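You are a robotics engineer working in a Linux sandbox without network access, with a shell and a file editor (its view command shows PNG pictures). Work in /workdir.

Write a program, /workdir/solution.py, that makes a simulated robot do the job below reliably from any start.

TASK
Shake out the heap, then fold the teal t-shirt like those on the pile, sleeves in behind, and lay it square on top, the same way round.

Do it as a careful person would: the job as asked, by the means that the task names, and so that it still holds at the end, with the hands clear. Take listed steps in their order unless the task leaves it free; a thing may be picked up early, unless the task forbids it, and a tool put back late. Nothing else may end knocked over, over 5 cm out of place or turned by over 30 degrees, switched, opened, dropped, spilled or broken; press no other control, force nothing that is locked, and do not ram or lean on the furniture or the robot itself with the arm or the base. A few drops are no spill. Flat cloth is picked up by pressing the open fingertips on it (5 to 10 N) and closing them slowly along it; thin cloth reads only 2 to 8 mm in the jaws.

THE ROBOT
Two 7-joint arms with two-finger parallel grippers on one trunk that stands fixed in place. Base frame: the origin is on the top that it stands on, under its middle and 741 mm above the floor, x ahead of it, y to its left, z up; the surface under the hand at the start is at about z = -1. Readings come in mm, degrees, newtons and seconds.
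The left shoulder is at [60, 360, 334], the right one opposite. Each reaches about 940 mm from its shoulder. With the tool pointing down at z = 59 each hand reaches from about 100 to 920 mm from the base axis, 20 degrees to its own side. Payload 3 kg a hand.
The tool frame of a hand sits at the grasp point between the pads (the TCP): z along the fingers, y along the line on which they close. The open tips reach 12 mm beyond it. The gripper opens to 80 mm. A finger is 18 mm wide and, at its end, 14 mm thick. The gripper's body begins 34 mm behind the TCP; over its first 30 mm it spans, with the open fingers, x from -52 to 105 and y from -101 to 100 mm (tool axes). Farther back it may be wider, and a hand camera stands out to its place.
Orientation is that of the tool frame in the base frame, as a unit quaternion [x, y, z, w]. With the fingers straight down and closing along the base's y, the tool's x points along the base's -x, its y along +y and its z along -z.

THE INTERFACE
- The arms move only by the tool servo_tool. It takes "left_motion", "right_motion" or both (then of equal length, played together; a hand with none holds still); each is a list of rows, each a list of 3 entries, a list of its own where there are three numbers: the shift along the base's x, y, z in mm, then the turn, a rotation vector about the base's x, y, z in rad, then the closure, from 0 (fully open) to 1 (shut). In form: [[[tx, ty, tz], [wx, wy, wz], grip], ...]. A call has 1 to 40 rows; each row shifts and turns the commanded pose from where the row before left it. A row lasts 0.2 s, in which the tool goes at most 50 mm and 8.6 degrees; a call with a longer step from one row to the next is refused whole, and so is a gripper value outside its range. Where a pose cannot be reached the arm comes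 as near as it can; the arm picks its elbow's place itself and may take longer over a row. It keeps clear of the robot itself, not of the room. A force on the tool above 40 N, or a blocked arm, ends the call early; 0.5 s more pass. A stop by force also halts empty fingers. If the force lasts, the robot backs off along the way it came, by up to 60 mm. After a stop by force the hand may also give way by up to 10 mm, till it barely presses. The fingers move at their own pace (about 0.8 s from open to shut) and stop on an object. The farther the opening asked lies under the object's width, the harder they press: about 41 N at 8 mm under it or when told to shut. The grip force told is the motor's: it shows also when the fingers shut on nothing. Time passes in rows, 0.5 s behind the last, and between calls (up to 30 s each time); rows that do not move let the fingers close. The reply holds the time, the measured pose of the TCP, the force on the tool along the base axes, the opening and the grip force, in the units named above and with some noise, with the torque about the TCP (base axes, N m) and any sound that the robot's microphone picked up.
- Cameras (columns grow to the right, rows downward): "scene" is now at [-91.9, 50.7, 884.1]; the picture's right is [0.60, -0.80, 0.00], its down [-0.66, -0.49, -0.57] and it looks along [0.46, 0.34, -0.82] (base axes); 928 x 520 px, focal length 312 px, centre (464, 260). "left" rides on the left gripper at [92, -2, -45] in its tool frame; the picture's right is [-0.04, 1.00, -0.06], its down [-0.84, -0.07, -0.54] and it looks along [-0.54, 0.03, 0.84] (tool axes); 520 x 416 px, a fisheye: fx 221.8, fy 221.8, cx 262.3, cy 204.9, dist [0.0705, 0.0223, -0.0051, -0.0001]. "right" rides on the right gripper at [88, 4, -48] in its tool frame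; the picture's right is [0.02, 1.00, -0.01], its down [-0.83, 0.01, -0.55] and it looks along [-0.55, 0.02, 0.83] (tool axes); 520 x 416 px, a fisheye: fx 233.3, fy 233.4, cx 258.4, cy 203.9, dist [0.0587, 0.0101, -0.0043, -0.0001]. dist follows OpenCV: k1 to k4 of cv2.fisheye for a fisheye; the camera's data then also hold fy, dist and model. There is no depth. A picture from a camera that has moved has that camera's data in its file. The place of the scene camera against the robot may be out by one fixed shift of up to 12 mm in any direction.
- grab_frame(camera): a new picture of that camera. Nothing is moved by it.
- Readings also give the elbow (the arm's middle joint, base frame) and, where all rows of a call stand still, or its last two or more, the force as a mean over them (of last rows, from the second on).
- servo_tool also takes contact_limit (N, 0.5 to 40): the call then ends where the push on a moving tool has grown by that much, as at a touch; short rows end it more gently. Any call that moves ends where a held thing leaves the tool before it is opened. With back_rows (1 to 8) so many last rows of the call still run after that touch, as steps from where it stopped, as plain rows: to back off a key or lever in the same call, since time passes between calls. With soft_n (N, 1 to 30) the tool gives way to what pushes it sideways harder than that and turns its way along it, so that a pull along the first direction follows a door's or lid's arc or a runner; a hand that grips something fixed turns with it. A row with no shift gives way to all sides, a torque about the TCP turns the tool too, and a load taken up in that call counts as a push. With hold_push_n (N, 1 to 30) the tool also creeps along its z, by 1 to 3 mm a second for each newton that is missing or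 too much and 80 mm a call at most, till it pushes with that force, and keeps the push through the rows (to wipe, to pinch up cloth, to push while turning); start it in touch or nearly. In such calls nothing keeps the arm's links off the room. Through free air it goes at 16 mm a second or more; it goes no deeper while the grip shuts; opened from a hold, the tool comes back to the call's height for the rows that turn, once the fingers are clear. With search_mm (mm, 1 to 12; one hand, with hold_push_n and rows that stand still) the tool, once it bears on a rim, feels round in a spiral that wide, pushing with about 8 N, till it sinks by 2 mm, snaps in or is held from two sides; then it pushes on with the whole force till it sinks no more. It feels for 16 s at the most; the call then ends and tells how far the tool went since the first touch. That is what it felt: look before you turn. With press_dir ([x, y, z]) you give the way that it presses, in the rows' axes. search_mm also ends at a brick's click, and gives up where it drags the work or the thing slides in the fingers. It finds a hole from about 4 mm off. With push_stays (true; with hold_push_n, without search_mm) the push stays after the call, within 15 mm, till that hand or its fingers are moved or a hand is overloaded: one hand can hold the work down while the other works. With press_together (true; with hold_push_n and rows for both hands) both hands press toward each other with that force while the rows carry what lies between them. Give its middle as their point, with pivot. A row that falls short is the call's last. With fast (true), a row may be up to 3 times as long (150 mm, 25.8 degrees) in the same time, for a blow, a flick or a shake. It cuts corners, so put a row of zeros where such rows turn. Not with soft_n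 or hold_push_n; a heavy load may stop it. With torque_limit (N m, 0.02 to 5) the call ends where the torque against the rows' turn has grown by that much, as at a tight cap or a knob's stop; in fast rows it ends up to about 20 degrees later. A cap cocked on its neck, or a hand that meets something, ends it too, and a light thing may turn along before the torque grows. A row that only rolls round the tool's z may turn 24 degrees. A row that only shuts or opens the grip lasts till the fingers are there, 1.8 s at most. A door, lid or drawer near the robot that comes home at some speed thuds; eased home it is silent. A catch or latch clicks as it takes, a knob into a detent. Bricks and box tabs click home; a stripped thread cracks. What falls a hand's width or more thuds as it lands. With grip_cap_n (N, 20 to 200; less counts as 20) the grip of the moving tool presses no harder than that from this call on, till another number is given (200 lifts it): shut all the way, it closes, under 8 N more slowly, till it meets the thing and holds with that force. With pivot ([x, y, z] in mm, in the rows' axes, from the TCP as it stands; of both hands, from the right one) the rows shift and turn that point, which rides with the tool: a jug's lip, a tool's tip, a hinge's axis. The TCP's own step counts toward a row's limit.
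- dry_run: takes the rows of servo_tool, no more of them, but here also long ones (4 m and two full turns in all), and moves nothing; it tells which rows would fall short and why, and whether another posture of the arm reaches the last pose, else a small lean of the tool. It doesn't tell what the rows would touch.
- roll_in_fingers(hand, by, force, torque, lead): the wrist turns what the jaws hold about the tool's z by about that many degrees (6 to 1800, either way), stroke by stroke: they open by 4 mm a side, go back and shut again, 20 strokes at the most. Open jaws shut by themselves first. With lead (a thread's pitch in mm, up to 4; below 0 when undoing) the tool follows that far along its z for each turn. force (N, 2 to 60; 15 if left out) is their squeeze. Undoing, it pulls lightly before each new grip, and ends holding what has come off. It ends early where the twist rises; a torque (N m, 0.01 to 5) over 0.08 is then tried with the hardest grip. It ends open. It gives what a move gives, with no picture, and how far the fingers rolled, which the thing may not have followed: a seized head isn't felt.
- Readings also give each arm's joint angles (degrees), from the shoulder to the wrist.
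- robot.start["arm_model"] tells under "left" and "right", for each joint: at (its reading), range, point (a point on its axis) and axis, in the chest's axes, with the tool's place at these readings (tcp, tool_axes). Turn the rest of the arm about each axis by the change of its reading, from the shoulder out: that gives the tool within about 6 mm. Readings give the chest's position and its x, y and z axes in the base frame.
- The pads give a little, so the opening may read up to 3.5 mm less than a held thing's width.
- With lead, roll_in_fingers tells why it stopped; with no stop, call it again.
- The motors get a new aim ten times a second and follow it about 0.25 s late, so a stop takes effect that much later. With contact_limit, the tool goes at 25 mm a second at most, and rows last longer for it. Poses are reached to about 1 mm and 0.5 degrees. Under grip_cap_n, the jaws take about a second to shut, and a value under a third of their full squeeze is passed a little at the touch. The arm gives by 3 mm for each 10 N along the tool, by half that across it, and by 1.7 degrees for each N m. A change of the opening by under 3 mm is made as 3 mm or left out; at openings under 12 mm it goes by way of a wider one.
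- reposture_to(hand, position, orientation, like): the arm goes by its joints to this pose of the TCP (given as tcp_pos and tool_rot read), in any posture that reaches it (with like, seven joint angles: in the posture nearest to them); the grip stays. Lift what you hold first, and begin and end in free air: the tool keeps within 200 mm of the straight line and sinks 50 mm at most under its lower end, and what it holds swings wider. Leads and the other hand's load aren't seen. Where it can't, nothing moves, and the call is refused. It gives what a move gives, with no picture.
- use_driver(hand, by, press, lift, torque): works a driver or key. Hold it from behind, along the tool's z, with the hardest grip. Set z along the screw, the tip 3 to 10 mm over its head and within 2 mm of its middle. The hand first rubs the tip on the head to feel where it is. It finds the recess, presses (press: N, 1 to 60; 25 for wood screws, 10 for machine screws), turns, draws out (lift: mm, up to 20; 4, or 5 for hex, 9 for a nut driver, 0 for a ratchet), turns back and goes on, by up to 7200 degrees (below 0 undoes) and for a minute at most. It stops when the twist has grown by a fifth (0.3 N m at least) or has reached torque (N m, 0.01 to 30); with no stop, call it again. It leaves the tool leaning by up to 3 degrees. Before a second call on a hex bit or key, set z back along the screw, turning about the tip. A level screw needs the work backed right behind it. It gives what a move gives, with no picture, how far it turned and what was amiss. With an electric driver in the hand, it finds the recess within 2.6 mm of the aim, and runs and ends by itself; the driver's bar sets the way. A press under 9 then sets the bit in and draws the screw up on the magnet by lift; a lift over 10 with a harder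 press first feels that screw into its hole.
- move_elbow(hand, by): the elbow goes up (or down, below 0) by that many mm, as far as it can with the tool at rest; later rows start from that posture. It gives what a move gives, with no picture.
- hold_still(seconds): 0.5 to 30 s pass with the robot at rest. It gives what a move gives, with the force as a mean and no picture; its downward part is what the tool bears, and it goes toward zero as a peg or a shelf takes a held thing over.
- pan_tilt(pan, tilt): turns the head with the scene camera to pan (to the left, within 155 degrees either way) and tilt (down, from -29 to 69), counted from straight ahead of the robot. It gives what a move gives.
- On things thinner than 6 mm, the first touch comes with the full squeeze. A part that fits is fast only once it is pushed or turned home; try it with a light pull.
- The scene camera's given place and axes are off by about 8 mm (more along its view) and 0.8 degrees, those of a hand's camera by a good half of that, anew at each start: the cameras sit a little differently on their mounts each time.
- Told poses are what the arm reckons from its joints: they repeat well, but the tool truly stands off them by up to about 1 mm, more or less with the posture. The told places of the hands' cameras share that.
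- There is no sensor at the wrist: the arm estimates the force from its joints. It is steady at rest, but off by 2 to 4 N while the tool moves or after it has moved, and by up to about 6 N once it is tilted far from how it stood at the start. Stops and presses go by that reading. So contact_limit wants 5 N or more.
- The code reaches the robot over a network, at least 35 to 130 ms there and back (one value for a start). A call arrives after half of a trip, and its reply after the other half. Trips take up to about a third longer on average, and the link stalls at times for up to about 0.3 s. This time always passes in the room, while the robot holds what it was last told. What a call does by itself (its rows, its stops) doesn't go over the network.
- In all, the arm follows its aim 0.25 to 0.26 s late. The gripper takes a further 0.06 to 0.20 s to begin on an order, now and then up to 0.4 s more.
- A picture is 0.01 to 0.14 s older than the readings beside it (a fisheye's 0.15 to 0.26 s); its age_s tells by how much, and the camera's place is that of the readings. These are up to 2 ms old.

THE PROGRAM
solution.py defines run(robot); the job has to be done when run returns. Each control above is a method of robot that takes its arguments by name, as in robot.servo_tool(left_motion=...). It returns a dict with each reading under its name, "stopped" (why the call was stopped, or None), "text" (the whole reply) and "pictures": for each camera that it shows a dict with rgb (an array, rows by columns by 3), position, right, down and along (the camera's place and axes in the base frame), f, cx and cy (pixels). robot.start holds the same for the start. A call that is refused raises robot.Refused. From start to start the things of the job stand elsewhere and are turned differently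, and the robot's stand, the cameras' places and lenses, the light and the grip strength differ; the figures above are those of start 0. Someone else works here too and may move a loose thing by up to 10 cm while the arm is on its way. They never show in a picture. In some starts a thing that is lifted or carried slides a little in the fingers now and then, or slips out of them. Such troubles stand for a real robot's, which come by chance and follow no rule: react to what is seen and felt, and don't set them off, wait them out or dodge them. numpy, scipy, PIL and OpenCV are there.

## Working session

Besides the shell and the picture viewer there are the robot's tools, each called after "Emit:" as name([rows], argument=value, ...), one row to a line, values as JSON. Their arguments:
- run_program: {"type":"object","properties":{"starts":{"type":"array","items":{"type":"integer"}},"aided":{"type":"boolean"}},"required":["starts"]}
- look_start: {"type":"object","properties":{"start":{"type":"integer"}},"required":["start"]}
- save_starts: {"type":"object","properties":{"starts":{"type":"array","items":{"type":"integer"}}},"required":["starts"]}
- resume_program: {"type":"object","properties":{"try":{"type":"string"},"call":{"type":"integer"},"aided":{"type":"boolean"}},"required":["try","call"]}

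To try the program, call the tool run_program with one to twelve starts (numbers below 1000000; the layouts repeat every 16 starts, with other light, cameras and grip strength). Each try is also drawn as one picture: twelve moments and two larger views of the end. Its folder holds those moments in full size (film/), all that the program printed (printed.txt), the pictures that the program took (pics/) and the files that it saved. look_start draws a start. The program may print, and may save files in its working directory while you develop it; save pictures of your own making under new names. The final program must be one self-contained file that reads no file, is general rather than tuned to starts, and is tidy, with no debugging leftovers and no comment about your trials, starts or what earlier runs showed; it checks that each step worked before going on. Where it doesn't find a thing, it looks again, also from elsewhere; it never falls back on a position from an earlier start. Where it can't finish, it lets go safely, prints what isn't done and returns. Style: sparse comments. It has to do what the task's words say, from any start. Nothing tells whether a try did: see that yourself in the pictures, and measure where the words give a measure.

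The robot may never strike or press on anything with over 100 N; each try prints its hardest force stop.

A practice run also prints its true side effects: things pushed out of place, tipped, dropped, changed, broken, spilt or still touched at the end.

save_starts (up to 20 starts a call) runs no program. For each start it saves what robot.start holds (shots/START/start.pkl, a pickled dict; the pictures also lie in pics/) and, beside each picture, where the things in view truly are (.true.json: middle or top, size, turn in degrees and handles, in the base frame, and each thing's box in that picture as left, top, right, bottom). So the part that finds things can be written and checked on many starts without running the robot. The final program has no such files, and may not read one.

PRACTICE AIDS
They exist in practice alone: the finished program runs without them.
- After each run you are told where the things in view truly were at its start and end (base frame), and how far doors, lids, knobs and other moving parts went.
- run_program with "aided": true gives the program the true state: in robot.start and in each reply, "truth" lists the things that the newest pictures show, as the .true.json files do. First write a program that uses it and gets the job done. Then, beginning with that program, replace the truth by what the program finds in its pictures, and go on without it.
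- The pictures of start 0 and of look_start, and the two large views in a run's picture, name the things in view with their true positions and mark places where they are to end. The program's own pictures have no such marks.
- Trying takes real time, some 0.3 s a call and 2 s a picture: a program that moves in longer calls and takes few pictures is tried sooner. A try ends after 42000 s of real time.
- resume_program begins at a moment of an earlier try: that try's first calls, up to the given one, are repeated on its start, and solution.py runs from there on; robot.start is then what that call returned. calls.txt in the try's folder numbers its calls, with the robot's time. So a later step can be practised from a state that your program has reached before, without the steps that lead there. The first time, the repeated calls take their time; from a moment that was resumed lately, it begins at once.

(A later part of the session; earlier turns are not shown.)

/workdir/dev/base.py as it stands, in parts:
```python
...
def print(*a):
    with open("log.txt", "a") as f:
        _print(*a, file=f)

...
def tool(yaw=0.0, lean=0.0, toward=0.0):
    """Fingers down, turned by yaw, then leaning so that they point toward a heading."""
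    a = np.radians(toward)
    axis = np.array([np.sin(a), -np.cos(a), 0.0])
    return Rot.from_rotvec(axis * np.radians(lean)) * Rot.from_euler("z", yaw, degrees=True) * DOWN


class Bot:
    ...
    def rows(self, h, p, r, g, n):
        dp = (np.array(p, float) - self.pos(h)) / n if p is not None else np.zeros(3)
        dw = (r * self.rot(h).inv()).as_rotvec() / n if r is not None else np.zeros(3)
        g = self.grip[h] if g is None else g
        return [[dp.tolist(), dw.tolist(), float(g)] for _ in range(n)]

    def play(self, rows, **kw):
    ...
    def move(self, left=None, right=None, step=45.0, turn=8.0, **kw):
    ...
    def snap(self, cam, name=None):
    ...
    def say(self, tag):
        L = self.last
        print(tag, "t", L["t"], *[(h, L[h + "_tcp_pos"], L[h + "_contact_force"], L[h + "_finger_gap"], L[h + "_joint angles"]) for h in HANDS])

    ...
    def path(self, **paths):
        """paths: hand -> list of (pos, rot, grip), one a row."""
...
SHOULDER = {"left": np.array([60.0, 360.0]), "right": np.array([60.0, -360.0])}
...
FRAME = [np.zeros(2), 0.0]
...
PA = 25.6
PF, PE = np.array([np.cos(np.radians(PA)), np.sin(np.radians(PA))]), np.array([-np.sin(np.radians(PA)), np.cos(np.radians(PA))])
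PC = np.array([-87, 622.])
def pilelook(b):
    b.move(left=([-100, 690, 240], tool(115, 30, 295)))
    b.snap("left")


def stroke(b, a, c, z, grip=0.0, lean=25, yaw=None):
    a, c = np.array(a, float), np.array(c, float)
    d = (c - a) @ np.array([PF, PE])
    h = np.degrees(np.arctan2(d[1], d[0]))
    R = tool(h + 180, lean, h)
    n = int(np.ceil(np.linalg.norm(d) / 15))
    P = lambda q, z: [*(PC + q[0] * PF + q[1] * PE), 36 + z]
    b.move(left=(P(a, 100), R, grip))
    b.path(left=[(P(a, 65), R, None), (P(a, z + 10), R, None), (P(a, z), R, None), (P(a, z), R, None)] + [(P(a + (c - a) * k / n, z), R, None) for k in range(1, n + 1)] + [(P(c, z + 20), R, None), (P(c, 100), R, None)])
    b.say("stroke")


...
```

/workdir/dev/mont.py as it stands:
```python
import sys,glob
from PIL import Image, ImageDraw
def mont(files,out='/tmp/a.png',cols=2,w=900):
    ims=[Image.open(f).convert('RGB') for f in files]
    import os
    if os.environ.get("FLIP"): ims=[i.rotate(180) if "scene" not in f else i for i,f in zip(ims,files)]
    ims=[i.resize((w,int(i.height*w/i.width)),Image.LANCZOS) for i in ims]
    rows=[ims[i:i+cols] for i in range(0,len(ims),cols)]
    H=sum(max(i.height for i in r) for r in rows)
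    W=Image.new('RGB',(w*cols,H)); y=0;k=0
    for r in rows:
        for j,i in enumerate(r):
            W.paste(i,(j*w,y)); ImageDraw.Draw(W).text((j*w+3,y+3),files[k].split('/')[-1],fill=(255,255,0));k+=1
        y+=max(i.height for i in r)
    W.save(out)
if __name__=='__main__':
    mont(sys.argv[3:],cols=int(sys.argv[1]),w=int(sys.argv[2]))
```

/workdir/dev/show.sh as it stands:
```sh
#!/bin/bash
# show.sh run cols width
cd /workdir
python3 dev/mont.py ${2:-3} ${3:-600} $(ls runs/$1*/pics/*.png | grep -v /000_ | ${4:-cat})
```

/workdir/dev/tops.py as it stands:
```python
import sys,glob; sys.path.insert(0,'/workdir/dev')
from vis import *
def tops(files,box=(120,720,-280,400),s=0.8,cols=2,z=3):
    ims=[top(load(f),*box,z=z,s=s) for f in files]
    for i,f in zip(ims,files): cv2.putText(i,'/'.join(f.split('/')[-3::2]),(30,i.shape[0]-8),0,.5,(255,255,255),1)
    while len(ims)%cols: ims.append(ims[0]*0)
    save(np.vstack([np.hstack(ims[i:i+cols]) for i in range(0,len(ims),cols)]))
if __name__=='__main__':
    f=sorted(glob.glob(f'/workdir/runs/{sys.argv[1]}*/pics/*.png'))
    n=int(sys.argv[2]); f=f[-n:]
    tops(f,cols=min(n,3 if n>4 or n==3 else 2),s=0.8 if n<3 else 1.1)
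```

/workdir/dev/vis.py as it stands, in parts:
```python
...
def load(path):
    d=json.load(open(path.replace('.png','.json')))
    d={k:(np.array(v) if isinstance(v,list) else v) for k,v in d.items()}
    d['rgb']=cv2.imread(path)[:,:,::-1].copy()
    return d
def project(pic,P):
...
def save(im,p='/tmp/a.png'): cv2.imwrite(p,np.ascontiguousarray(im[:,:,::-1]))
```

Emit:
resume_program(try="045_start0", call=149, aided=true)

```text
start 0: the program ran to its end; ended at 274 s after 15 calls; force stops 0; side effects: none; picture: runs/047_start0/film.png
truly, at the start (base frame, mm): teal t-shirt middle [365.0, 460.0, 31.0], its own corners (two of the hem, then the upper outer ends) [[289.0, 437.0, 0.0], [357.0, 462.0, 0.0], [436.0, 376.0, 0.0], [294.0, 522.0, 0.0]], the middle of its top edge [451.0, 458.0, 4.0], 21% lying open; centre cap middle [239.0, 645.0, 18.0], turned 101.0 degrees; clock movement middle [296.0, 733.0, 31.0], turned -79.0 degrees; hour hand middle [192.0, 622.0, 16.0], turned -169.0 degrees; hour marker middle [158.0, 558.0, 15.0], turned 101.0 degrees; dial nut middle [227.0, 704.0, 16.0], turned 101.0 degrees; quarter marker middle [150.0, 598.0, 15.0], turned 101.0 degrees; clock parts board middle [214.0, 671.0, 8.0], turned -79.0 degrees; yellow towel middle [488.0, -278.0, 23.0], its own corners [[384.0, -259.0, 21.0], [464.0, -347.0, 0.0], [582.0, -244.0, 0.0], [415.0, -225.0, 0.0]], 19% lying open; hour marker middle [143.0, 637.0, 15.0], turned 101.0 degrees; hour marker middle [117.0, 550.0, 15.0], turned 101.0 degrees
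truly, at the end (base frame, mm): teal t-shirt middle [-95.0, 607.0, 59.0], its own corners (two of the hem, then the upper outer ends) [[-93.0, 610.0, 68.0], [-74.0, 608.0, 63.0], [-93.0, 655.0, 54.0], [-49.0, 582.0, 50.0]], the middle of its top edge [-67.0, 628.0, 56.0], 18% lying open; yellow towel middle [488.0, -278.0, 23.0], its own corners [[384.0, -259.0, 21.0], [464.0, -347.0, 0.0], [582.0, -244.0, 0.0], [415.0, -225.0, 0.0]], 19% lying open; folded teal t-shirt middle [-75.0, 629.0, 28.0]; folded teal t-shirt middle [-73.0, 637.0, 8.0]; quarter marker middle [86.0, 708.0, 15.0], turned 101.0 degrees; hour marker middle [79.0, 747.0, 15.0], turned 101.0 degrees; hour marker middle [94.0, 668.0, 15.0], turned 101.0 degrees; hour marker middle [101.0, 629.0, 15.0], turned 101.0 degrees; quarter marker middle [128.0, 715.0, 15.0], turned 101.0 degrees; hour marker middle [120.0, 755.0, 15.0], turned 101.0 degrees; quarter marker middle [109.0, 590.0, 15.0], turned 101.0 degrees; hour marker middle [135.0, 676.0, 15.0], turned 101.0 degrees; hour marker middle [143.0, 637.0, 15.0], turned 101.0 degrees; hour marker middle [117.0, 550.0, 15.0], turned 101.0 degrees; quarter marker middle [150.0, 598.0, 15.0], turned 101.0 degrees; minute hand middle [171.0, 733.0, 16.0], turned -169.0 degrees
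```

```bash
cd /workdir; cut -c1-200 runs/047*/log.txt | sed "s/('right.*//"; dev/show.sh 047 3 520 "tail -n 5"; tail -n 1 runs/047*/calls.txt
```

```text
carry t 255.7 ('left', [-169.1, 688.0, 300.3], [3.1, 0.0, -0.4], 4.1, [-56.9, -50.8, -60.8, 144.5, -44.8, 73.0, -153.4]) 
go t 258.1 ('left', [-182.3, 576.6, 205.9], [2.1, -1.1, 0.8], 4.1, [-76.9, -60.8, -68.1, 162.2, -60.5, 68.6, -159.0]) 
   truth 1 corners (-170,-44,171)(-78,-90,63)(-35,33,59)(-129,63,148) own (-131,3,130)(-116,-14,149)(-95,30,149)(-108,-47,162) neck (-108,-1,165) top 218 open 0.11
go t 261.8 ('left', [-114.6, 609.6, 142.5], [1.6, -1.2, -0.1], 4.1, [-62.7, -28.8, -58.9, 167.5, -69.9, 55.1, -126.3]) 
   truth 2 corners (-137,11,58)(-110,-86,33)(-33,-88,90)(-62,79,68) own (-83,1,85)(-61,-18,94)(-53,34,93)(-40,-51,96) neck (-48,-1,107) top 155 open 0.12
go t 263.5 ('left', [-42.0, 643.1, 72.1], [-0.7, -2.0, 0.7], 4.1, [-45.4, 1.4, -65.6, 167.7, -47.2, 18.9, -129.7]) 
   truth 3 corners (-62,62,56)(-88,-86,44)(27,-96,61)(50,37,69) own (-13,-1,72)(7,-19,57)(12,31,52)(21,-52,51) neck (26,-2,51) top 106 open 0.16
   truth 4 corners (-67,62,55)(-91,-86,41)(29,-99,53)(47,38,66) own (-20,-4,75)(3,-19,63)(7,31,54)(16,-52,51) neck (20,-3,55) top 111 open 0.17
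go t 267.4 ('left', [34.8, 680.7, 126.2], [0.8, -1.2, -1.3], 40.1, [-56.4, -15.2, -45.9, 169.1, -27.5, 24.2, -140.2]) 
   truth 5 corners (-108,-17,60)(30,-98,53)(76,13,54)(-12,78,48) own (-10,-8,68)(5,-18,63)(8,32,54)(16,-52,50) neck (20,-3,56) top 104 open 0.18
164 273.6 s grab_frame
```

View /tmp/a.png

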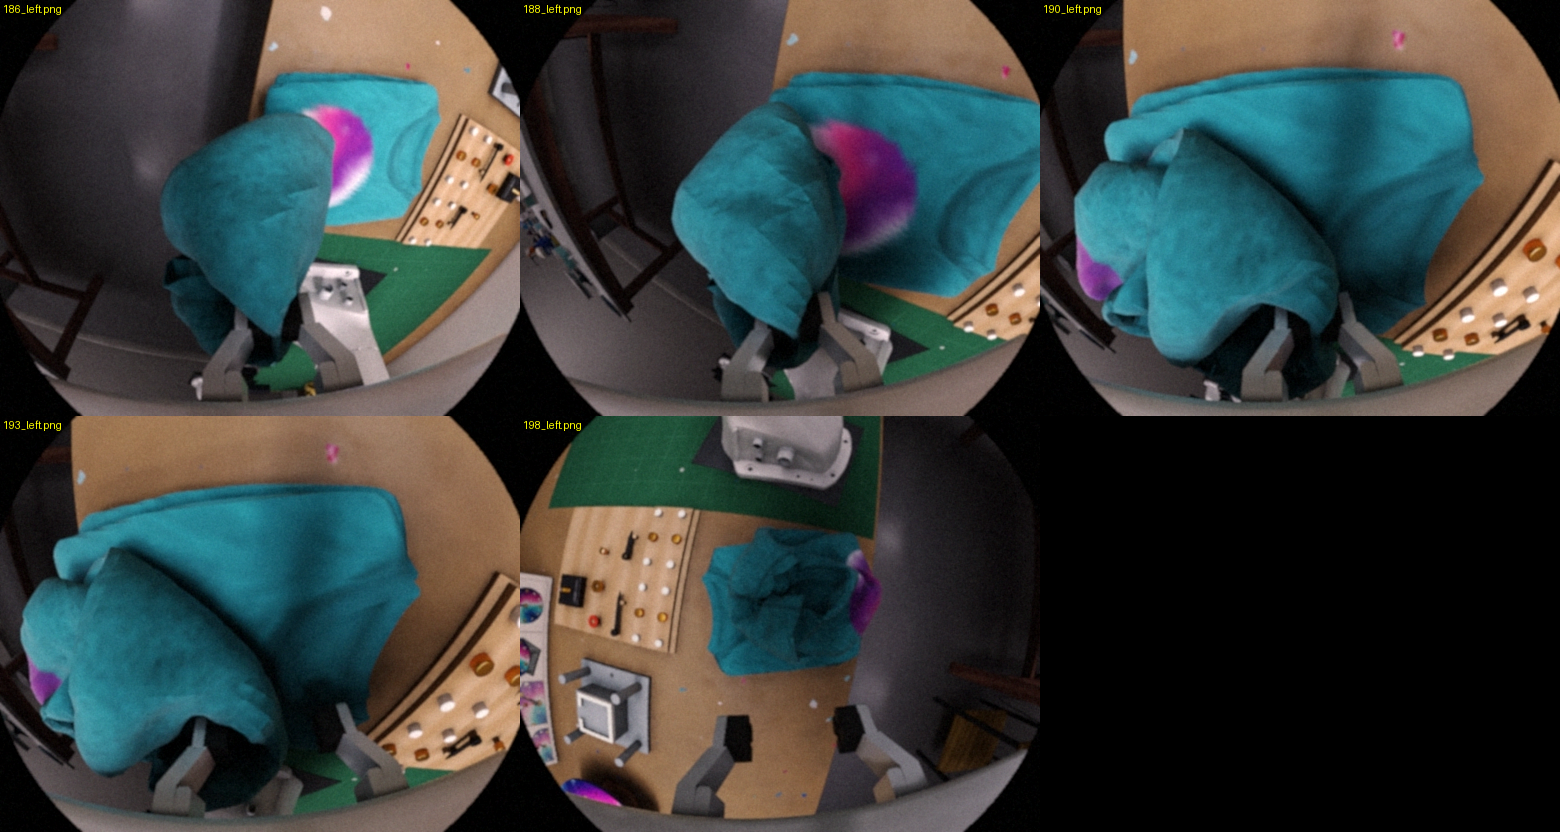

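```bash
cd /workdir; cat > dev/e41.py <<'E'

def run(robot):
    b = Bot(robot)
    FRAME[:] = PC, PA
    def go(*pts, t=-15):
        b.path(left=[([*(PC + t * PF + s * PE), 36 + z], tool(PA, l, PA - 90), None) for s, z, l in pts])
        b.say("go")
    b.move(left=([0, 640, 280], tool(25.6, 25, 295.6)), step=35)
    go((0, 230, 35), (-30, 210, 45), (-60, 190, 55), (-85, 170, 60))
    b.last = robot.hold_still(seconds=1)
    b.snap("left")
    for r in (160, 140, 120, 100):
        for l in (50, 60, 70):
            rep = robot.dry_run(left_motion=b.rows("left", [*(SHOULDER["left"] + r * PE), 170], tool(PA, l, PA - 90), 1, 6))
            print(r, l, rep["text"][:150])
    go((-85, 145, 60), (-85, 128, 60), (-72, 120, 60), (-50, 115, 60), (-25, 105, 58))
    b.snap("left")
    go((0, 88, 54), (15, 70, 50), (25, 55, 46), (30, 44, 42))
    b.snap("left")
    b.move(left=(None, None, .4))
    go((50, 48, 40), (80, 55, 40), (100, 100, 30))
    pilelook(b)
E
cat dev/base.py dev/e41.py > solution.py
```

```text
(no output)
```

Emit:
resume_program(try="032_start0", call=142, aided=true)

```text
start 0: the program ran to its end; ended at 241 s after 24 calls; force stops 1, the hardest at 50 N; side effects: none; picture: runs/048_start0/film.png
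truly, at the start (base frame, mm): teal t-shirt middle [365.0, 460.0, 31.0], its own corners (two of the hem, then the upper outer ends) [[289.0, 437.0, 0.0], [357.0, 462.0, 0.0], [436.0, 376.0, 0.0], [294.0, 522.0, 0.0]], the middle of its top edge [451.0, 458.0, 4.0], 21% lying open; centre cap middle [239.0, 645.0, 18.0], turned 101.0 degrees; clock movement middle [296.0, 733.0, 31.0], turned -79.0 degrees; hour hand middle [192.0, 622.0, 16.0], turned -169.0 degrees; hour marker middle [158.0, 558.0, 15.0], turned 101.0 degrees; dial nut middle [227.0, 704.0, 16.0], turned 101.0 degrees; quarter marker middle [150.0, 598.0, 15.0], turned 101.0 degrees; clock parts board middle [214.0, 671.0, 8.0], turned -79.0 degrees; yellow towel middle [488.0, -278.0, 23.0], its own corners [[384.0, -259.0, 21.0], [464.0, -347.0, 0.0], [582.0, -244.0, 0.0], [415.0, -225.0, 0.0]], 19% lying open; hour marker middle [143.0, 637.0, 15.0], turned 101.0 degrees; hour marker middle [117.0, 550.0, 15.0], turned 101.0 degrees
truly, at the end (base frame, mm): teal t-shirt middle [-76.0, 591.0, 54.0], its own corners (two of the hem, then the upper outer ends) [[-144.0, 491.0, 31.0], [-161.0, 618.0, 44.0], [-93.0, 644.0, 55.0], [-136.0, 666.0, 49.0]], the middle of its top edge [-156.0, 526.0, 40.0], 22% lying open; yellow towel middle [488.0, -278.0, 23.0], its own corners [[384.0, -259.0, 21.0], [464.0, -347.0, 0.0], [582.0, -244.0, 0.0], [415.0, -225.0, 0.0]], 19% lying open; folded teal t-shirt middle [-76.0, 628.0, 27.0]; folded teal t-shirt middle [-73.0, 637.0, 8.0]; quarter marker middle [86.0, 708.0, 15.0], turned 101.0 degrees; hour marker middle [79.0, 747.0, 15.0], turned 101.0 degrees; hour marker middle [94.0, 668.0, 15.0], turned 101.0 degrees; hour marker middle [101.0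, 629.0, 15.0], turned 101.0 degrees; quarter marker middle [128.0, 715.0, 15.0], turned 101.0 degrees; hour marker middle [120.0, 755.0, 15.0], turned 101.0 degrees; quarter marker middle [109.0, 590.0, 15.0], turned 101.0 degrees; hour marker middle [135.0, 676.0, 15.0], turned 101.0 degrees; hour marker middle [143.0, 637.0, 15.0], turned 101.0 degrees; hour marker middle [117.0, 550.0, 15.0], turned 101.0 degrees; quarter marker middle [150.0, 598.0, 15.0], turned 101.0 degrees; minute hand middle [171.0, 733.0, 16.0], turned -169.0 degrees
```

```bash
cd /workdir; cut -c1-200 runs/048*/log.txt | sed "s/('right.*//"; dev/show.sh 048 4 420 "tail -n 4"; tail -n 1 runs/048*/calls.txt
```

```text
go t 229.1 ('left', [-64.4, 539.9, 204.7], [0.6, 1.1, -0.5], 9.0, [-33.0, -75.8, -89.4, 142.8, -35.4, 120.9, -36.3]) 
   truth 1 corners (-78,-64,208)(-120,-152,89)(95,-127,153)(57,-43,65) own (-104,-143,93)(-71,-89,188)(3,-93,195)(-28,-68,209) neck (-96,-129,129) top 223 open 0.11
160 50 every row is in reach
160 60 every row is in reach
160 70 every row is in reach
140 50 every row is in reach
140 60 every row is in reach
140 70 every row is in reach
120 50 every row is in reach
120 60 every row is in reach
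120 70 every row is in reach
100 50 left hand would fall short: row 6 (row 6: the arm would meet the robot's body; short by 9.0 mm and 1.0 degrees; no clear posture reaches the last pose
100 60 every row is in reach
100 70 every row is in reach
go t 233.9 ('left', [-90.3, 593.0, 141.0], [0.8, -0.3, 0.3], 9.0, [-22.7, -78.2, -98.2, 133.2, -44.8, 117.1, -40.0]) 
   truth 2 corners (-78,-4,144)(-122,-112,40)(79,-121,71)(60,1,73) own (-103,-105,38)(-71,-28,124)(3,-33,131)(-27,-8,145) neck (-92,-75,64) top 160 open 0.16
go t 235.5 ('left', [-112.7, 642.7, 80.4], [2.3, -2.3, -1.1], 9.0, [-21.3, -81.4, -100.6, 132.2, -60.6, 106.3, -43.4]) 
   truth 3 corners (-78,47,90)(-125,-90,40)(77,-100,62)(83,25,49) own (-105,-86,40)(-71,29,63)(4,23,68)(-27,44,89) neck (-99,-50,44) top 102 open 0.21
go t 238.3 ('left', [-144.0, 706.1, 136.0], [1.7, -1.2, -2.0], 48.1, [-19.2, -80.7, -91.5, 127.6, -62.5, 104.9, -44.9]) 
   truth 4 corners (-77,57,53)(-127,-97,32)(75,-103,59)(82,24,48) own (-108,-93,31)(-68,28,44)(4,22,55)(-25,60,49) neck (-103,-56,40) top 93 open 0.22
166 241.4 s grab_frame
```

View /tmp/a.png

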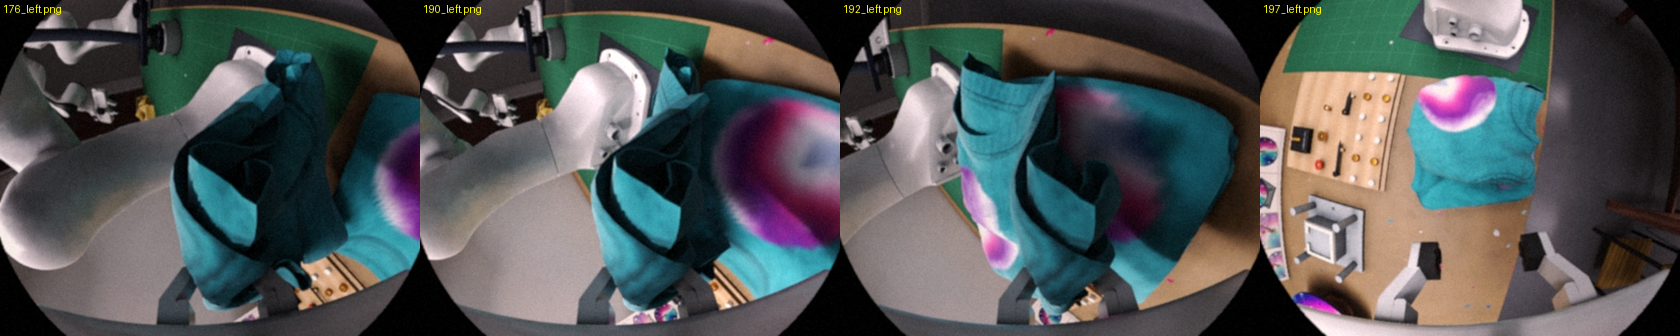

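```bash
cd /workdir; python3 - <<'E'
s=open('dev/base.py').read()
s=s.replace("    R = tool(h + 180, lean, h)\n","    R = tool(h + 180, lean, h) if d @ PE < 0 else tool(h, lean, h + 180)\n")
open('dev/base.py','w').write(s)
E
cat > dev/e42.py <<'E'

def run(robot):
    b = Bot(robot)
    FRAME[:] = PC, PA
    b.last = robot.reposture_to(hand="left", position=[*PC, 170], orientation=tool(PA + 90, 25, PA - 90).as_quat().tolist(), like=[-115, -10, 0, 160, 0, 60, 0])
    for s, z in ((-5, 40), (5, 34), (25, 30), (40, 28)):
        stroke(b, (-10, s), (-10, 105), z, lean=20)
        pilelook(b)
E
cat dev/base.py dev/e42.py > solution.py
```

```text
(no output)
```

Emit:
resume_program(try="048_start0", call=166, aided=true)

```text
start 0: the program ran to its end; ended at 268 s after 17 calls; force stops 0; side effects: none; picture: runs/049_start0/film.png
truly, at the start (base frame, mm): teal t-shirt middle [365.0, 460.0, 31.0], its own corners (two of the hem, then the upper outer ends) [[289.0, 437.0, 0.0], [357.0, 462.0, 0.0], [436.0, 376.0, 0.0], [294.0, 522.0, 0.0]], the middle of its top edge [451.0, 458.0, 4.0], 21% lying open; centre cap middle [239.0, 645.0, 18.0], turned 101.0 degrees; clock movement middle [296.0, 733.0, 31.0], turned -79.0 degrees; hour hand middle [192.0, 622.0, 16.0], turned -169.0 degrees; hour marker middle [158.0, 558.0, 15.0], turned 101.0 degrees; dial nut middle [227.0, 704.0, 16.0], turned 101.0 degrees; quarter marker middle [150.0, 598.0, 15.0], turned 101.0 degrees; clock parts board middle [214.0, 671.0, 8.0], turned -79.0 degrees; yellow towel middle [488.0, -278.0, 23.0], its own corners [[384.0, -259.0, 21.0], [464.0, -347.0, 0.0], [582.0, -244.0, 0.0], [415.0, -225.0, 0.0]], 19% lying open; hour marker middle [143.0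, 637.0, 15.0], turned 101.0 degrees; hour marker middle [117.0, 550.0, 15.0], turned 101.0 degrees
truly, at the end (base frame, mm): teal t-shirt middle [-99.0, 645.0, 51.0], its own corners (two of the hem, then the upper outer ends) [[-170.0, 545.0, 35.0], [-182.0, 665.0, 40.0], [-100.0, 659.0, 49.0], [-141.0, 671.0, 37.0]], the middle of its top edge [-195.0, 611.0, 34.0], 24% lying open; yellow towel middle [488.0, -278.0, 23.0], its own corners [[384.0, -259.0, 21.0], [464.0, -347.0, 0.0], [582.0, -244.0, 0.0], [415.0, -225.0, 0.0]], 19% lying open; folded teal t-shirt middle [-76.0, 629.0, 27.0]; folded teal t-shirt middle [-73.0, 637.0, 8.0]; quarter marker middle [86.0, 708.0, 15.0], turned 101.0 degrees; hour marker middle [79.0, 747.0, 15.0], turned 101.0 degrees; hour marker middle [94.0, 668.0, 15.0], turned 101.0 degrees; hour marker middle [101.0, 629.0, 15.0], turned 101.0 degrees; quarter marker middle [128.0, 715.0, 15.0], turned 101.0 degrees; hour marker middle [120.0, 755.0, 15.0], turned 101.0 degrees; quarter marker middle [109.0, 590.0, 15.0], turned 101.0 degrees; hour marker middle [135.0, 676.0, 15.0], turned 101.0 degrees; hour marker middle [143.0, 637.0, 15.0], turned 101.0 degrees; hour marker middle [117.0, 550.0, 15.0], turned 101.0 degrees; quarter marker middle [150.0, 598.0, 15.0], turned 101.0 degrees; minute hand middle [171.0, 733.0, 16.0], turned -169.0 degrees
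```

```bash
cd /workdir; cat > dev/e43.py <<'E'

def run(robot):
    b = Bot(robot)
    FRAME[:] = PC, PA
    R = tool(PA, 12, PA - 90)
    b.last = robot.reposture_to(hand="left", position=[*(PC + 30 * PE), 150], orientation=R.as_quat().tolist(), like=[-115, -10, 0, 160, 0, 60, -90])
    def go(*pts, g=None):
        b.path(left=[([*(PC + t * PF + s * PE), 36 + z], R, g) for t, s, z in pts])
        b.say("go")
    go((20, 30, 90), (20, 30, 55), (20, 30, 40), (20, 30, 28), g=.45)
    b.snap("left")
    b.play({"left": [[[.1 * (-1) ** i, 0, 0], [0, 0, 0], float(g)] for i, g in enumerate([*np.linspace(.45, 1, 6)[1:], 1])]})
    b.say("pinch")
    go((20, 35, 42), (20, 50, 50), (20, 65, 48), (20, 80, 40), (20, 85, 34))
    b.snap("left")
    b.move(left=(None, None, .5))
    go((20, 105, 36), (20, 125, 40), (20, 125, 90))
    pilelook(b)
    stroke(b, (-10, 40), (-10, 110), 36, lean=20)
    pilelook(b)
E
cat dev/base.py dev/e43.py > solution.py
```

```text
(no output)
```

Emit:
resume_program(try="048_start0", call=166, aided=true)

```text
start 0: the program ran to its end; ended at 262 s after 14 calls; force stops 0; side effects: none; picture: runs/050_start0/film.png
truly, at the start (base frame, mm): teal t-shirt middle [365.0, 460.0, 31.0], its own corners (two of the hem, then the upper outer ends) [[289.0, 437.0, 0.0], [357.0, 462.0, 0.0], [436.0, 376.0, 0.0], [294.0, 522.0, 0.0]], the middle of its top edge [451.0, 458.0, 4.0], 21% lying open; centre cap middle [239.0, 645.0, 18.0], turned 101.0 degrees; clock movement middle [296.0, 733.0, 31.0], turned -79.0 degrees; hour hand middle [192.0, 622.0, 16.0], turned -169.0 degrees; hour marker middle [158.0, 558.0, 15.0], turned 101.0 degrees; dial nut middle [227.0, 704.0, 16.0], turned 101.0 degrees; quarter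 marker middle [150.0, 598.0, 15.0], turned 101.0 degrees; clock parts board middle [214.0, 671.0, 8.0], turned -79.0 degrees; yellow towel middle [488.0, -278.0, 23.0], its own corners [[384.0, -259.0, 21.0], [464.0, -347.0, 0.0], [582.0, -244.0, 0.0], [415.0, -225.0, 0.0]], 19% lying open; hour marker middle [143.0, 637.0, 15.0], turned 101.0 degrees; hour marker middle [117.0, 550.0, 15.0], turned 101.0 degrees
truly, at the end (base frame, mm): teal t-shirt middle [-96.0, 634.0, 51.0], its own corners (two of the hem, then the upper outer ends) [[-159.0, 525.0, 39.0], [-185.0, 674.0, 43.0], [-104.0, 670.0, 41.0], [-140.0, 670.0, 39.0]], the middle of its top edge [-183.0, 583.0, 35.0], 26% lying open; yellow towel middle [488.0, -278.0, 23.0], its own corners [[384.0, -259.0, 21.0], [464.0, -347.0, 0.0], [582.0, -244.0, 0.0], [415.0, -225.0, 0.0]], 19% lying open; folded teal t-shirt middle [-76.0, 629.0, 27.0]; folded teal t-shirt middle [-73.0, 637.0, 8.0]; quarter marker middle [86.0, 708.0, 15.0], turned 101.0 degrees; hour marker middle [79.0, 747.0, 15.0], turned 101.0 degrees; hour marker middle [94.0, 668.0, 15.0], turned 101.0 degrees; hour marker middle [101.0, 629.0, 15.0], turned 101.0 degrees; quarter marker middle [128.0, 715.0, 15.0], turned 101.0 degrees; hour marker middle [120.0, 755.0, 15.0], turned 101.0 degrees; quarter marker middle [109.0, 590.0, 15.0], turned 101.0 degrees; hour marker middle [135.0, 676.0, 15.0], turned 101.0 degrees; hour marker middle [143.0, 637.0, 15.0], turned 101.0 degrees; hour marker middle [117.0, 550.0, 15.0], turned 101.0 degrees; quarter marker middle [150.0, 598.0, 15.0], turned 101.0 degrees; minute hand middle [171.0, 733.0, 16.0], turned -169.0 degrees
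```

```bash
cd /workdir; cat runs/049*/log.txt runs/050*/log.txt | grep -v "^go\|^stroke" | cut -c1-200  | sed "s/('right.*//"; cat > dev/ptops.py <<'E'
import sys,glob; sys.path.insert(0,'/workdir/dev')
from tops import *
def ptop(f,C=(-87,622),a=25.6,z=55,s=.8,h=160):
    pic=load(f); a=np.radians(a); g=np.arange(h,-h,-s); T,S=np.meshgrid(g,g,indexing='ij')
    P=np.stack([C[0]+T*np.cos(a)-S*np.sin(a),C[1]+T*np.sin(a)+S*np.cos(a),T*0+z],-1)
    uv=project(pic,P).astype(np.float32); im=cv2.remap(pic['rgb'],uv[...,0],uv[...,1],cv2.INTER_CUBIC)
    cv2.rectangle(im,(int((h-90)/s),int((h-104)/s)),(int((h+90)/s),int((h+104)/s)),(255,255,0),1)
    return im
if __name__=='__main__':
    rows=[np.hstack([ptop(f) for f in sorted(glob.glob(f'/workdir/runs/{r}*/pics/*left.png'))[-int(sys.argv[1]):]]) for r in sys.argv[2:]]
    save(np.vstack(rows))
E
python3 dev/ptops.py 4 049 050
```

```text
   truth 1 corners (-60,84,47)(-119,-95,31)(77,-92,44)(111,14,61) own (-108,-77,35)(-70,45,47)(3,25,52)(-25,62,41) neck (-101,-34,36) top 77 open 0.24
   truth 2 corners (-68,90,48)(-118,-88,39)(85,-85,45)(110,27,63) own (-106,-69,35)(-71,50,46)(2,28,51)(-26,63,39) neck (-102,-20,36) top 77 open 0.24
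   truth 3 corners (-68,108,36)(-116,-67,43)(80,-71,44)(107,52,66) own (-109,-50,43)(-66,69,44)(3,31,50)(-26,64,38) neck (-101,7,35) top 82 open 0.24
   truth 4 corners (-107,90,28)(-106,-54,37)(77,-55,53)(108,88,55) own (-108,-33,35)(-67,79,40)(4,38,49)(-27,67,37) neck (-102,36,34) top 90 open 0.24
   truth 1 corners (-75,59,55)(-127,-97,32)(73,-102,49)(90,18,52) own (-108,-93,32)(-68,29,45)(4,22,47)(-23,61,48) neck (-103,-56,40) top 91 open 0.22
pinch t 249.1 ('left', [-81.9, 657.4, 64.2], [0.6, -2.5, -0.3], 7.4, [-109.1, 6.3, -5.9, 160.2, 1.9, 25.5, -91.2]) 
   truth 2 corners (-64,122,38)(-113,-73,44)(80,-66,46)(86,88,54) own (-105,-58,41)(-65,87,46)(5,52,40)(-27,68,38) neck (-101,3,37) top 88 open 0.25
   truth 3 corners (-64,116,43)(-115,-75,41)(73,-75,50)(109,61,60) own (-105,-61,38)(-65,84,45)(4,49,41)(-27,66,38) neck (-102,1,36) top 82 open 0.26
   truth 4 corners (-69,115,41)(-115,-71,42)(79,-69,47)(93,87,52) own (-106,-56,39)(-65,89,43)(5,50,41)(-27,66,39) neck (-103,6,35) top 83 open 0.26
```

View /tmp/a.png

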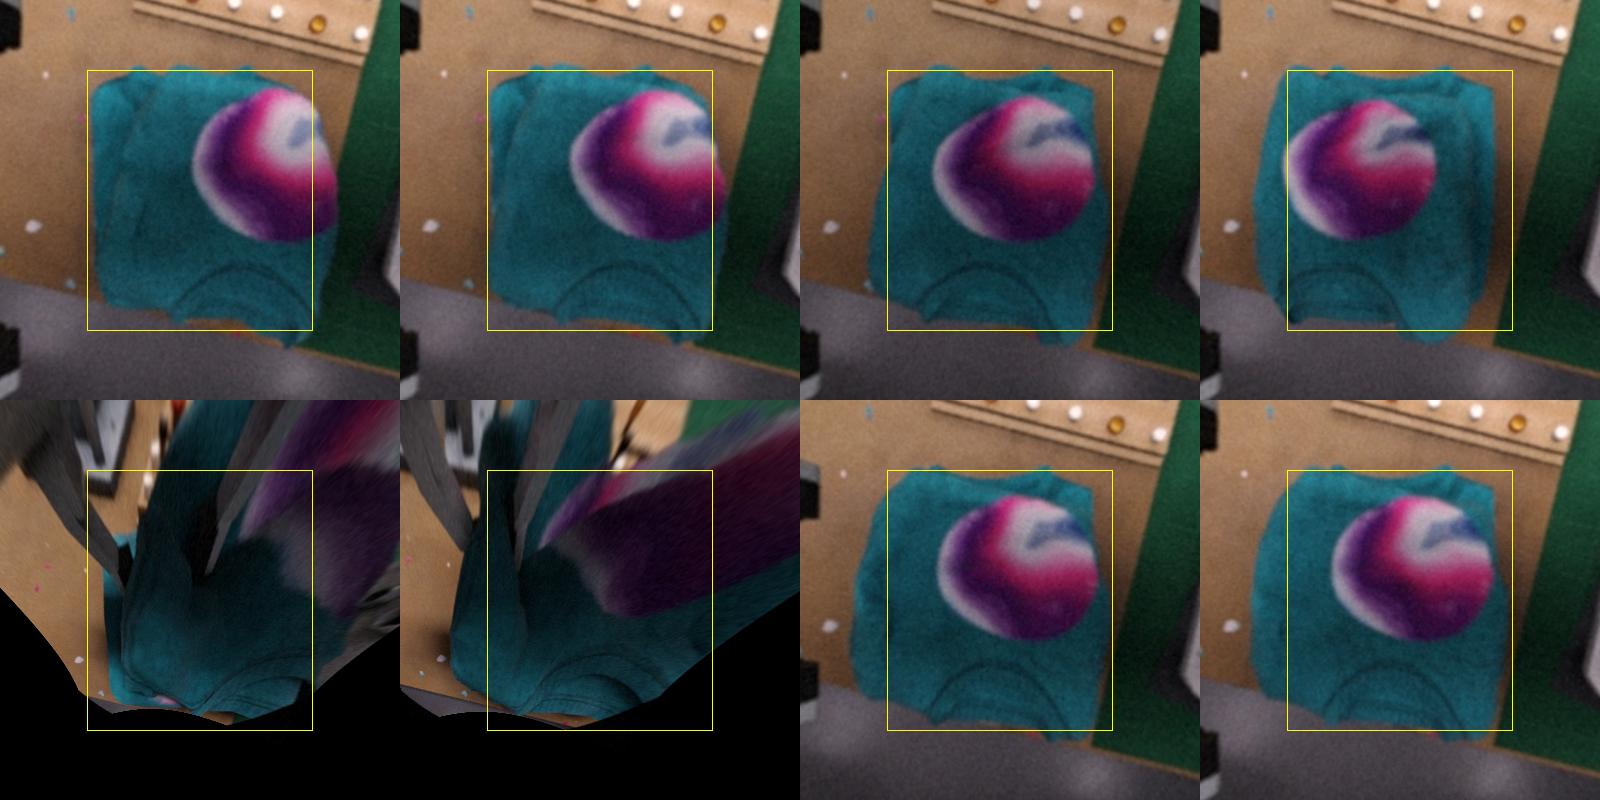

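```bash
cd /workdir; cat > dev/e44.py <<'E'

def run(robot):
    b = Bot(robot)
    RL = tool(-177, 22, 183)
    RR = tool(3, 38, 93)
    b.last = robot.reposture_to(hand="right", position=[290, -130, 150], orientation=tool(3, 20, 93).as_quat().tolist(), like=[-10, 20, 40, 150, 60, 10, -60])
    b.last = robot.reposture_to(hand="left", position=[420, -30, 160], orientation=RL.as_quat().tolist(), like=[45, 20, 0, 110, 0, 60, -127])
    w = 50
    g0 = 1 - w / 80
    x, y = 408, -32
    b.move(left=([x, y, 80], RL, g0))
    b.move(left=([x, y, 40], RL, g0), step=20)
    b.move(left=([x, y, 17], RL, g0), step=5)
    b.play({"left": [[[0, 0, .3], [0, 0, 0], float(g)] for g in np.linspace(g0, 1, 6)[1:]] + [[[0, 0, 0], [0, 0, 0], 1]]})
    b.say("pinch")
    b.move(left=([x, y + 5, 85],), step=20)
    b.snap("left")
    b.move(right=([295, -70, 75], RR, 0), step=25)
    b.move(right=([295, -66, 44], RR, 0), step=10)
    b.say("ready")
    b.snap("right")
    b.move(right=([291, 12, 44], RR, 0), step=10)
    b.say("under")
    b.snap("right")
    b.move(left=([x, y, 45],), step=15)
    b.move(left=(None, None, .4))
    b.move(left=([x + 40, y, 120],), step=25)
    b.snap("right")
    b.play({"right": [[[.3 * (-1) ** i, 0, 0], [0, 0, 0], float(g)] for i, g in enumerate([*np.linspace(0, 1, 6)[1:], 1])]})
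    b.say("closed")
    b.snap("right")
    b.move(left=([480, 250, 250], tool(-130, 20, 250)))
    b.move(left=([420, 360, 200], tool(-90, 38, 270)))
    b.path(right=[([291 + x, 12 + d, z], None, None) for x, d, z in ((0, 5, 70), (0, 18, 100), (0, 40, 130), (20, 60, 160), (60, 60, 200), (100, 60, 220))])
    b.last = robot.hold_still(seconds=1)
    b.say("up")
    b.snap("left")
    b.snap("right")
E
cat dev/base.py dev/e44.py > solution.py
```

```text
(no output)
```

Emit:
resume_program(try="032_start0", call=127, aided=true)

```text
start 0: the program crashed; ended at 198 s after 1 calls; force stops 1, the hardest at 50 N; side effects: none; picture: runs/051_start0/film.png
truly, at the start (base frame, mm): teal t-shirt middle [365.0, 460.0, 31.0], its own corners (two of the hem, then the upper outer ends) [[289.0, 437.0, 0.0], [357.0, 462.0, 0.0], [436.0, 376.0, 0.0], [294.0, 522.0, 0.0]], the middle of its top edge [451.0, 458.0, 4.0], 21% lying open; centre cap middle [239.0, 645.0, 18.0], turned 101.0 degrees; clock movement middle [296.0, 733.0, 31.0], turned -79.0 degrees; hour hand middle [192.0, 622.0, 16.0], turned -169.0 degrees; hour marker middle [158.0, 558.0, 15.0], turned 101.0 degrees; dial nut middle [227.0, 704.0, 16.0], turned 101.0 degrees; quarter marker middle [150.0, 598.0, 15.0], turned 101.0 degrees; clock parts board middle [214.0, 671.0, 8.0], turned -79.0 degrees; yellow towel middle [488.0, -278.0, 23.0], its own corners [[384.0, -259.0, 21.0], [464.0, -347.0, 0.0], [582.0, -244.0, 0.0], [415.0, -225.0, 0.0]], 19% lying open; hour marker middle [143.0, 637.0, 15.0], turned 101.0 degrees; hour marker middle [117.0, 550.0, 15.0], turned 101.0 degrees
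truly, at the end (base frame, mm): teal t-shirt middle [321.0, 31.0, 12.0], its own corners (two of the hem, then the upper outer ends) [[223.0, 96.0, 9.0], [241.0, -26.0, 7.0], [311.0, 3.0, 23.0], [282.0, -23.0, 33.0]], the middle of its top edge [211.0, 35.0, 1.0], 26% lying open; yellow towel middle [488.0, -278.0, 23.0], its own corners [[384.0, -259.0, 21.0], [464.0, -347.0, 0.0], [582.0, -244.0, 0.0], [415.0, -225.0, 0.0]], 19% lying open
Traceback (most recent call last):
  File "solution.py", line 293, in run
    b.last = robot.reposture_to(hand="right", position=[290, -130, 150], orientation=tool(3, 20, 93).as_quat().tolist(), like=[-10, 20, 40, 150, 60, 10, -60])
             ~~~~~~~~~~~~~~~~~~^^^^^^^^^^^^^^^^^^^^^^^^^^^^^^^^^^^^^^^^^^^^^^^^^^^^^^^^^^^^^^^^^^^^^^^^^^^^^^^^^^^^^^^^^^^^^^^^^^^^^^^^^^^^^^^^^^^^^^^^^^^^^^^
Refused: it found no way there; nothing moved
```

```bash
cd /workdir; cut -c1-260 runs/051*/log.txt; dev/show.sh 051 4 420 "tail -n 7"; tail -n 1 runs/051*/calls.txt
```

```text
127 198.2 s reposture_tocut: 'runs/051*/log.txt': No such file or directory
ls: cannot access 'runs/051*/pics/*.png': No such file or directory
Traceback (most recent call last):
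AttributeError: '_idat' object has no attribute 'fileno'

During handling of the above exception, another exception occurred:

Traceback (most recent call last):
  File "/workdir/dev/mont.py", line 17, in <module>
    mont(sys.argv[3:],cols=int(sys.argv[1]),w=int(sys.argv[2]))
    ~~~~^^^^^^^^^^^^^^^^^^^^^^^^^^^^^^^^^^^^^^^^^^^^^^^^^^^^^^^
  File "/workdir/dev/mont.py", line 15, in mont
    W.save(out)
    ~~~~~~^^^^^
ValueError: cannot write empty image
```

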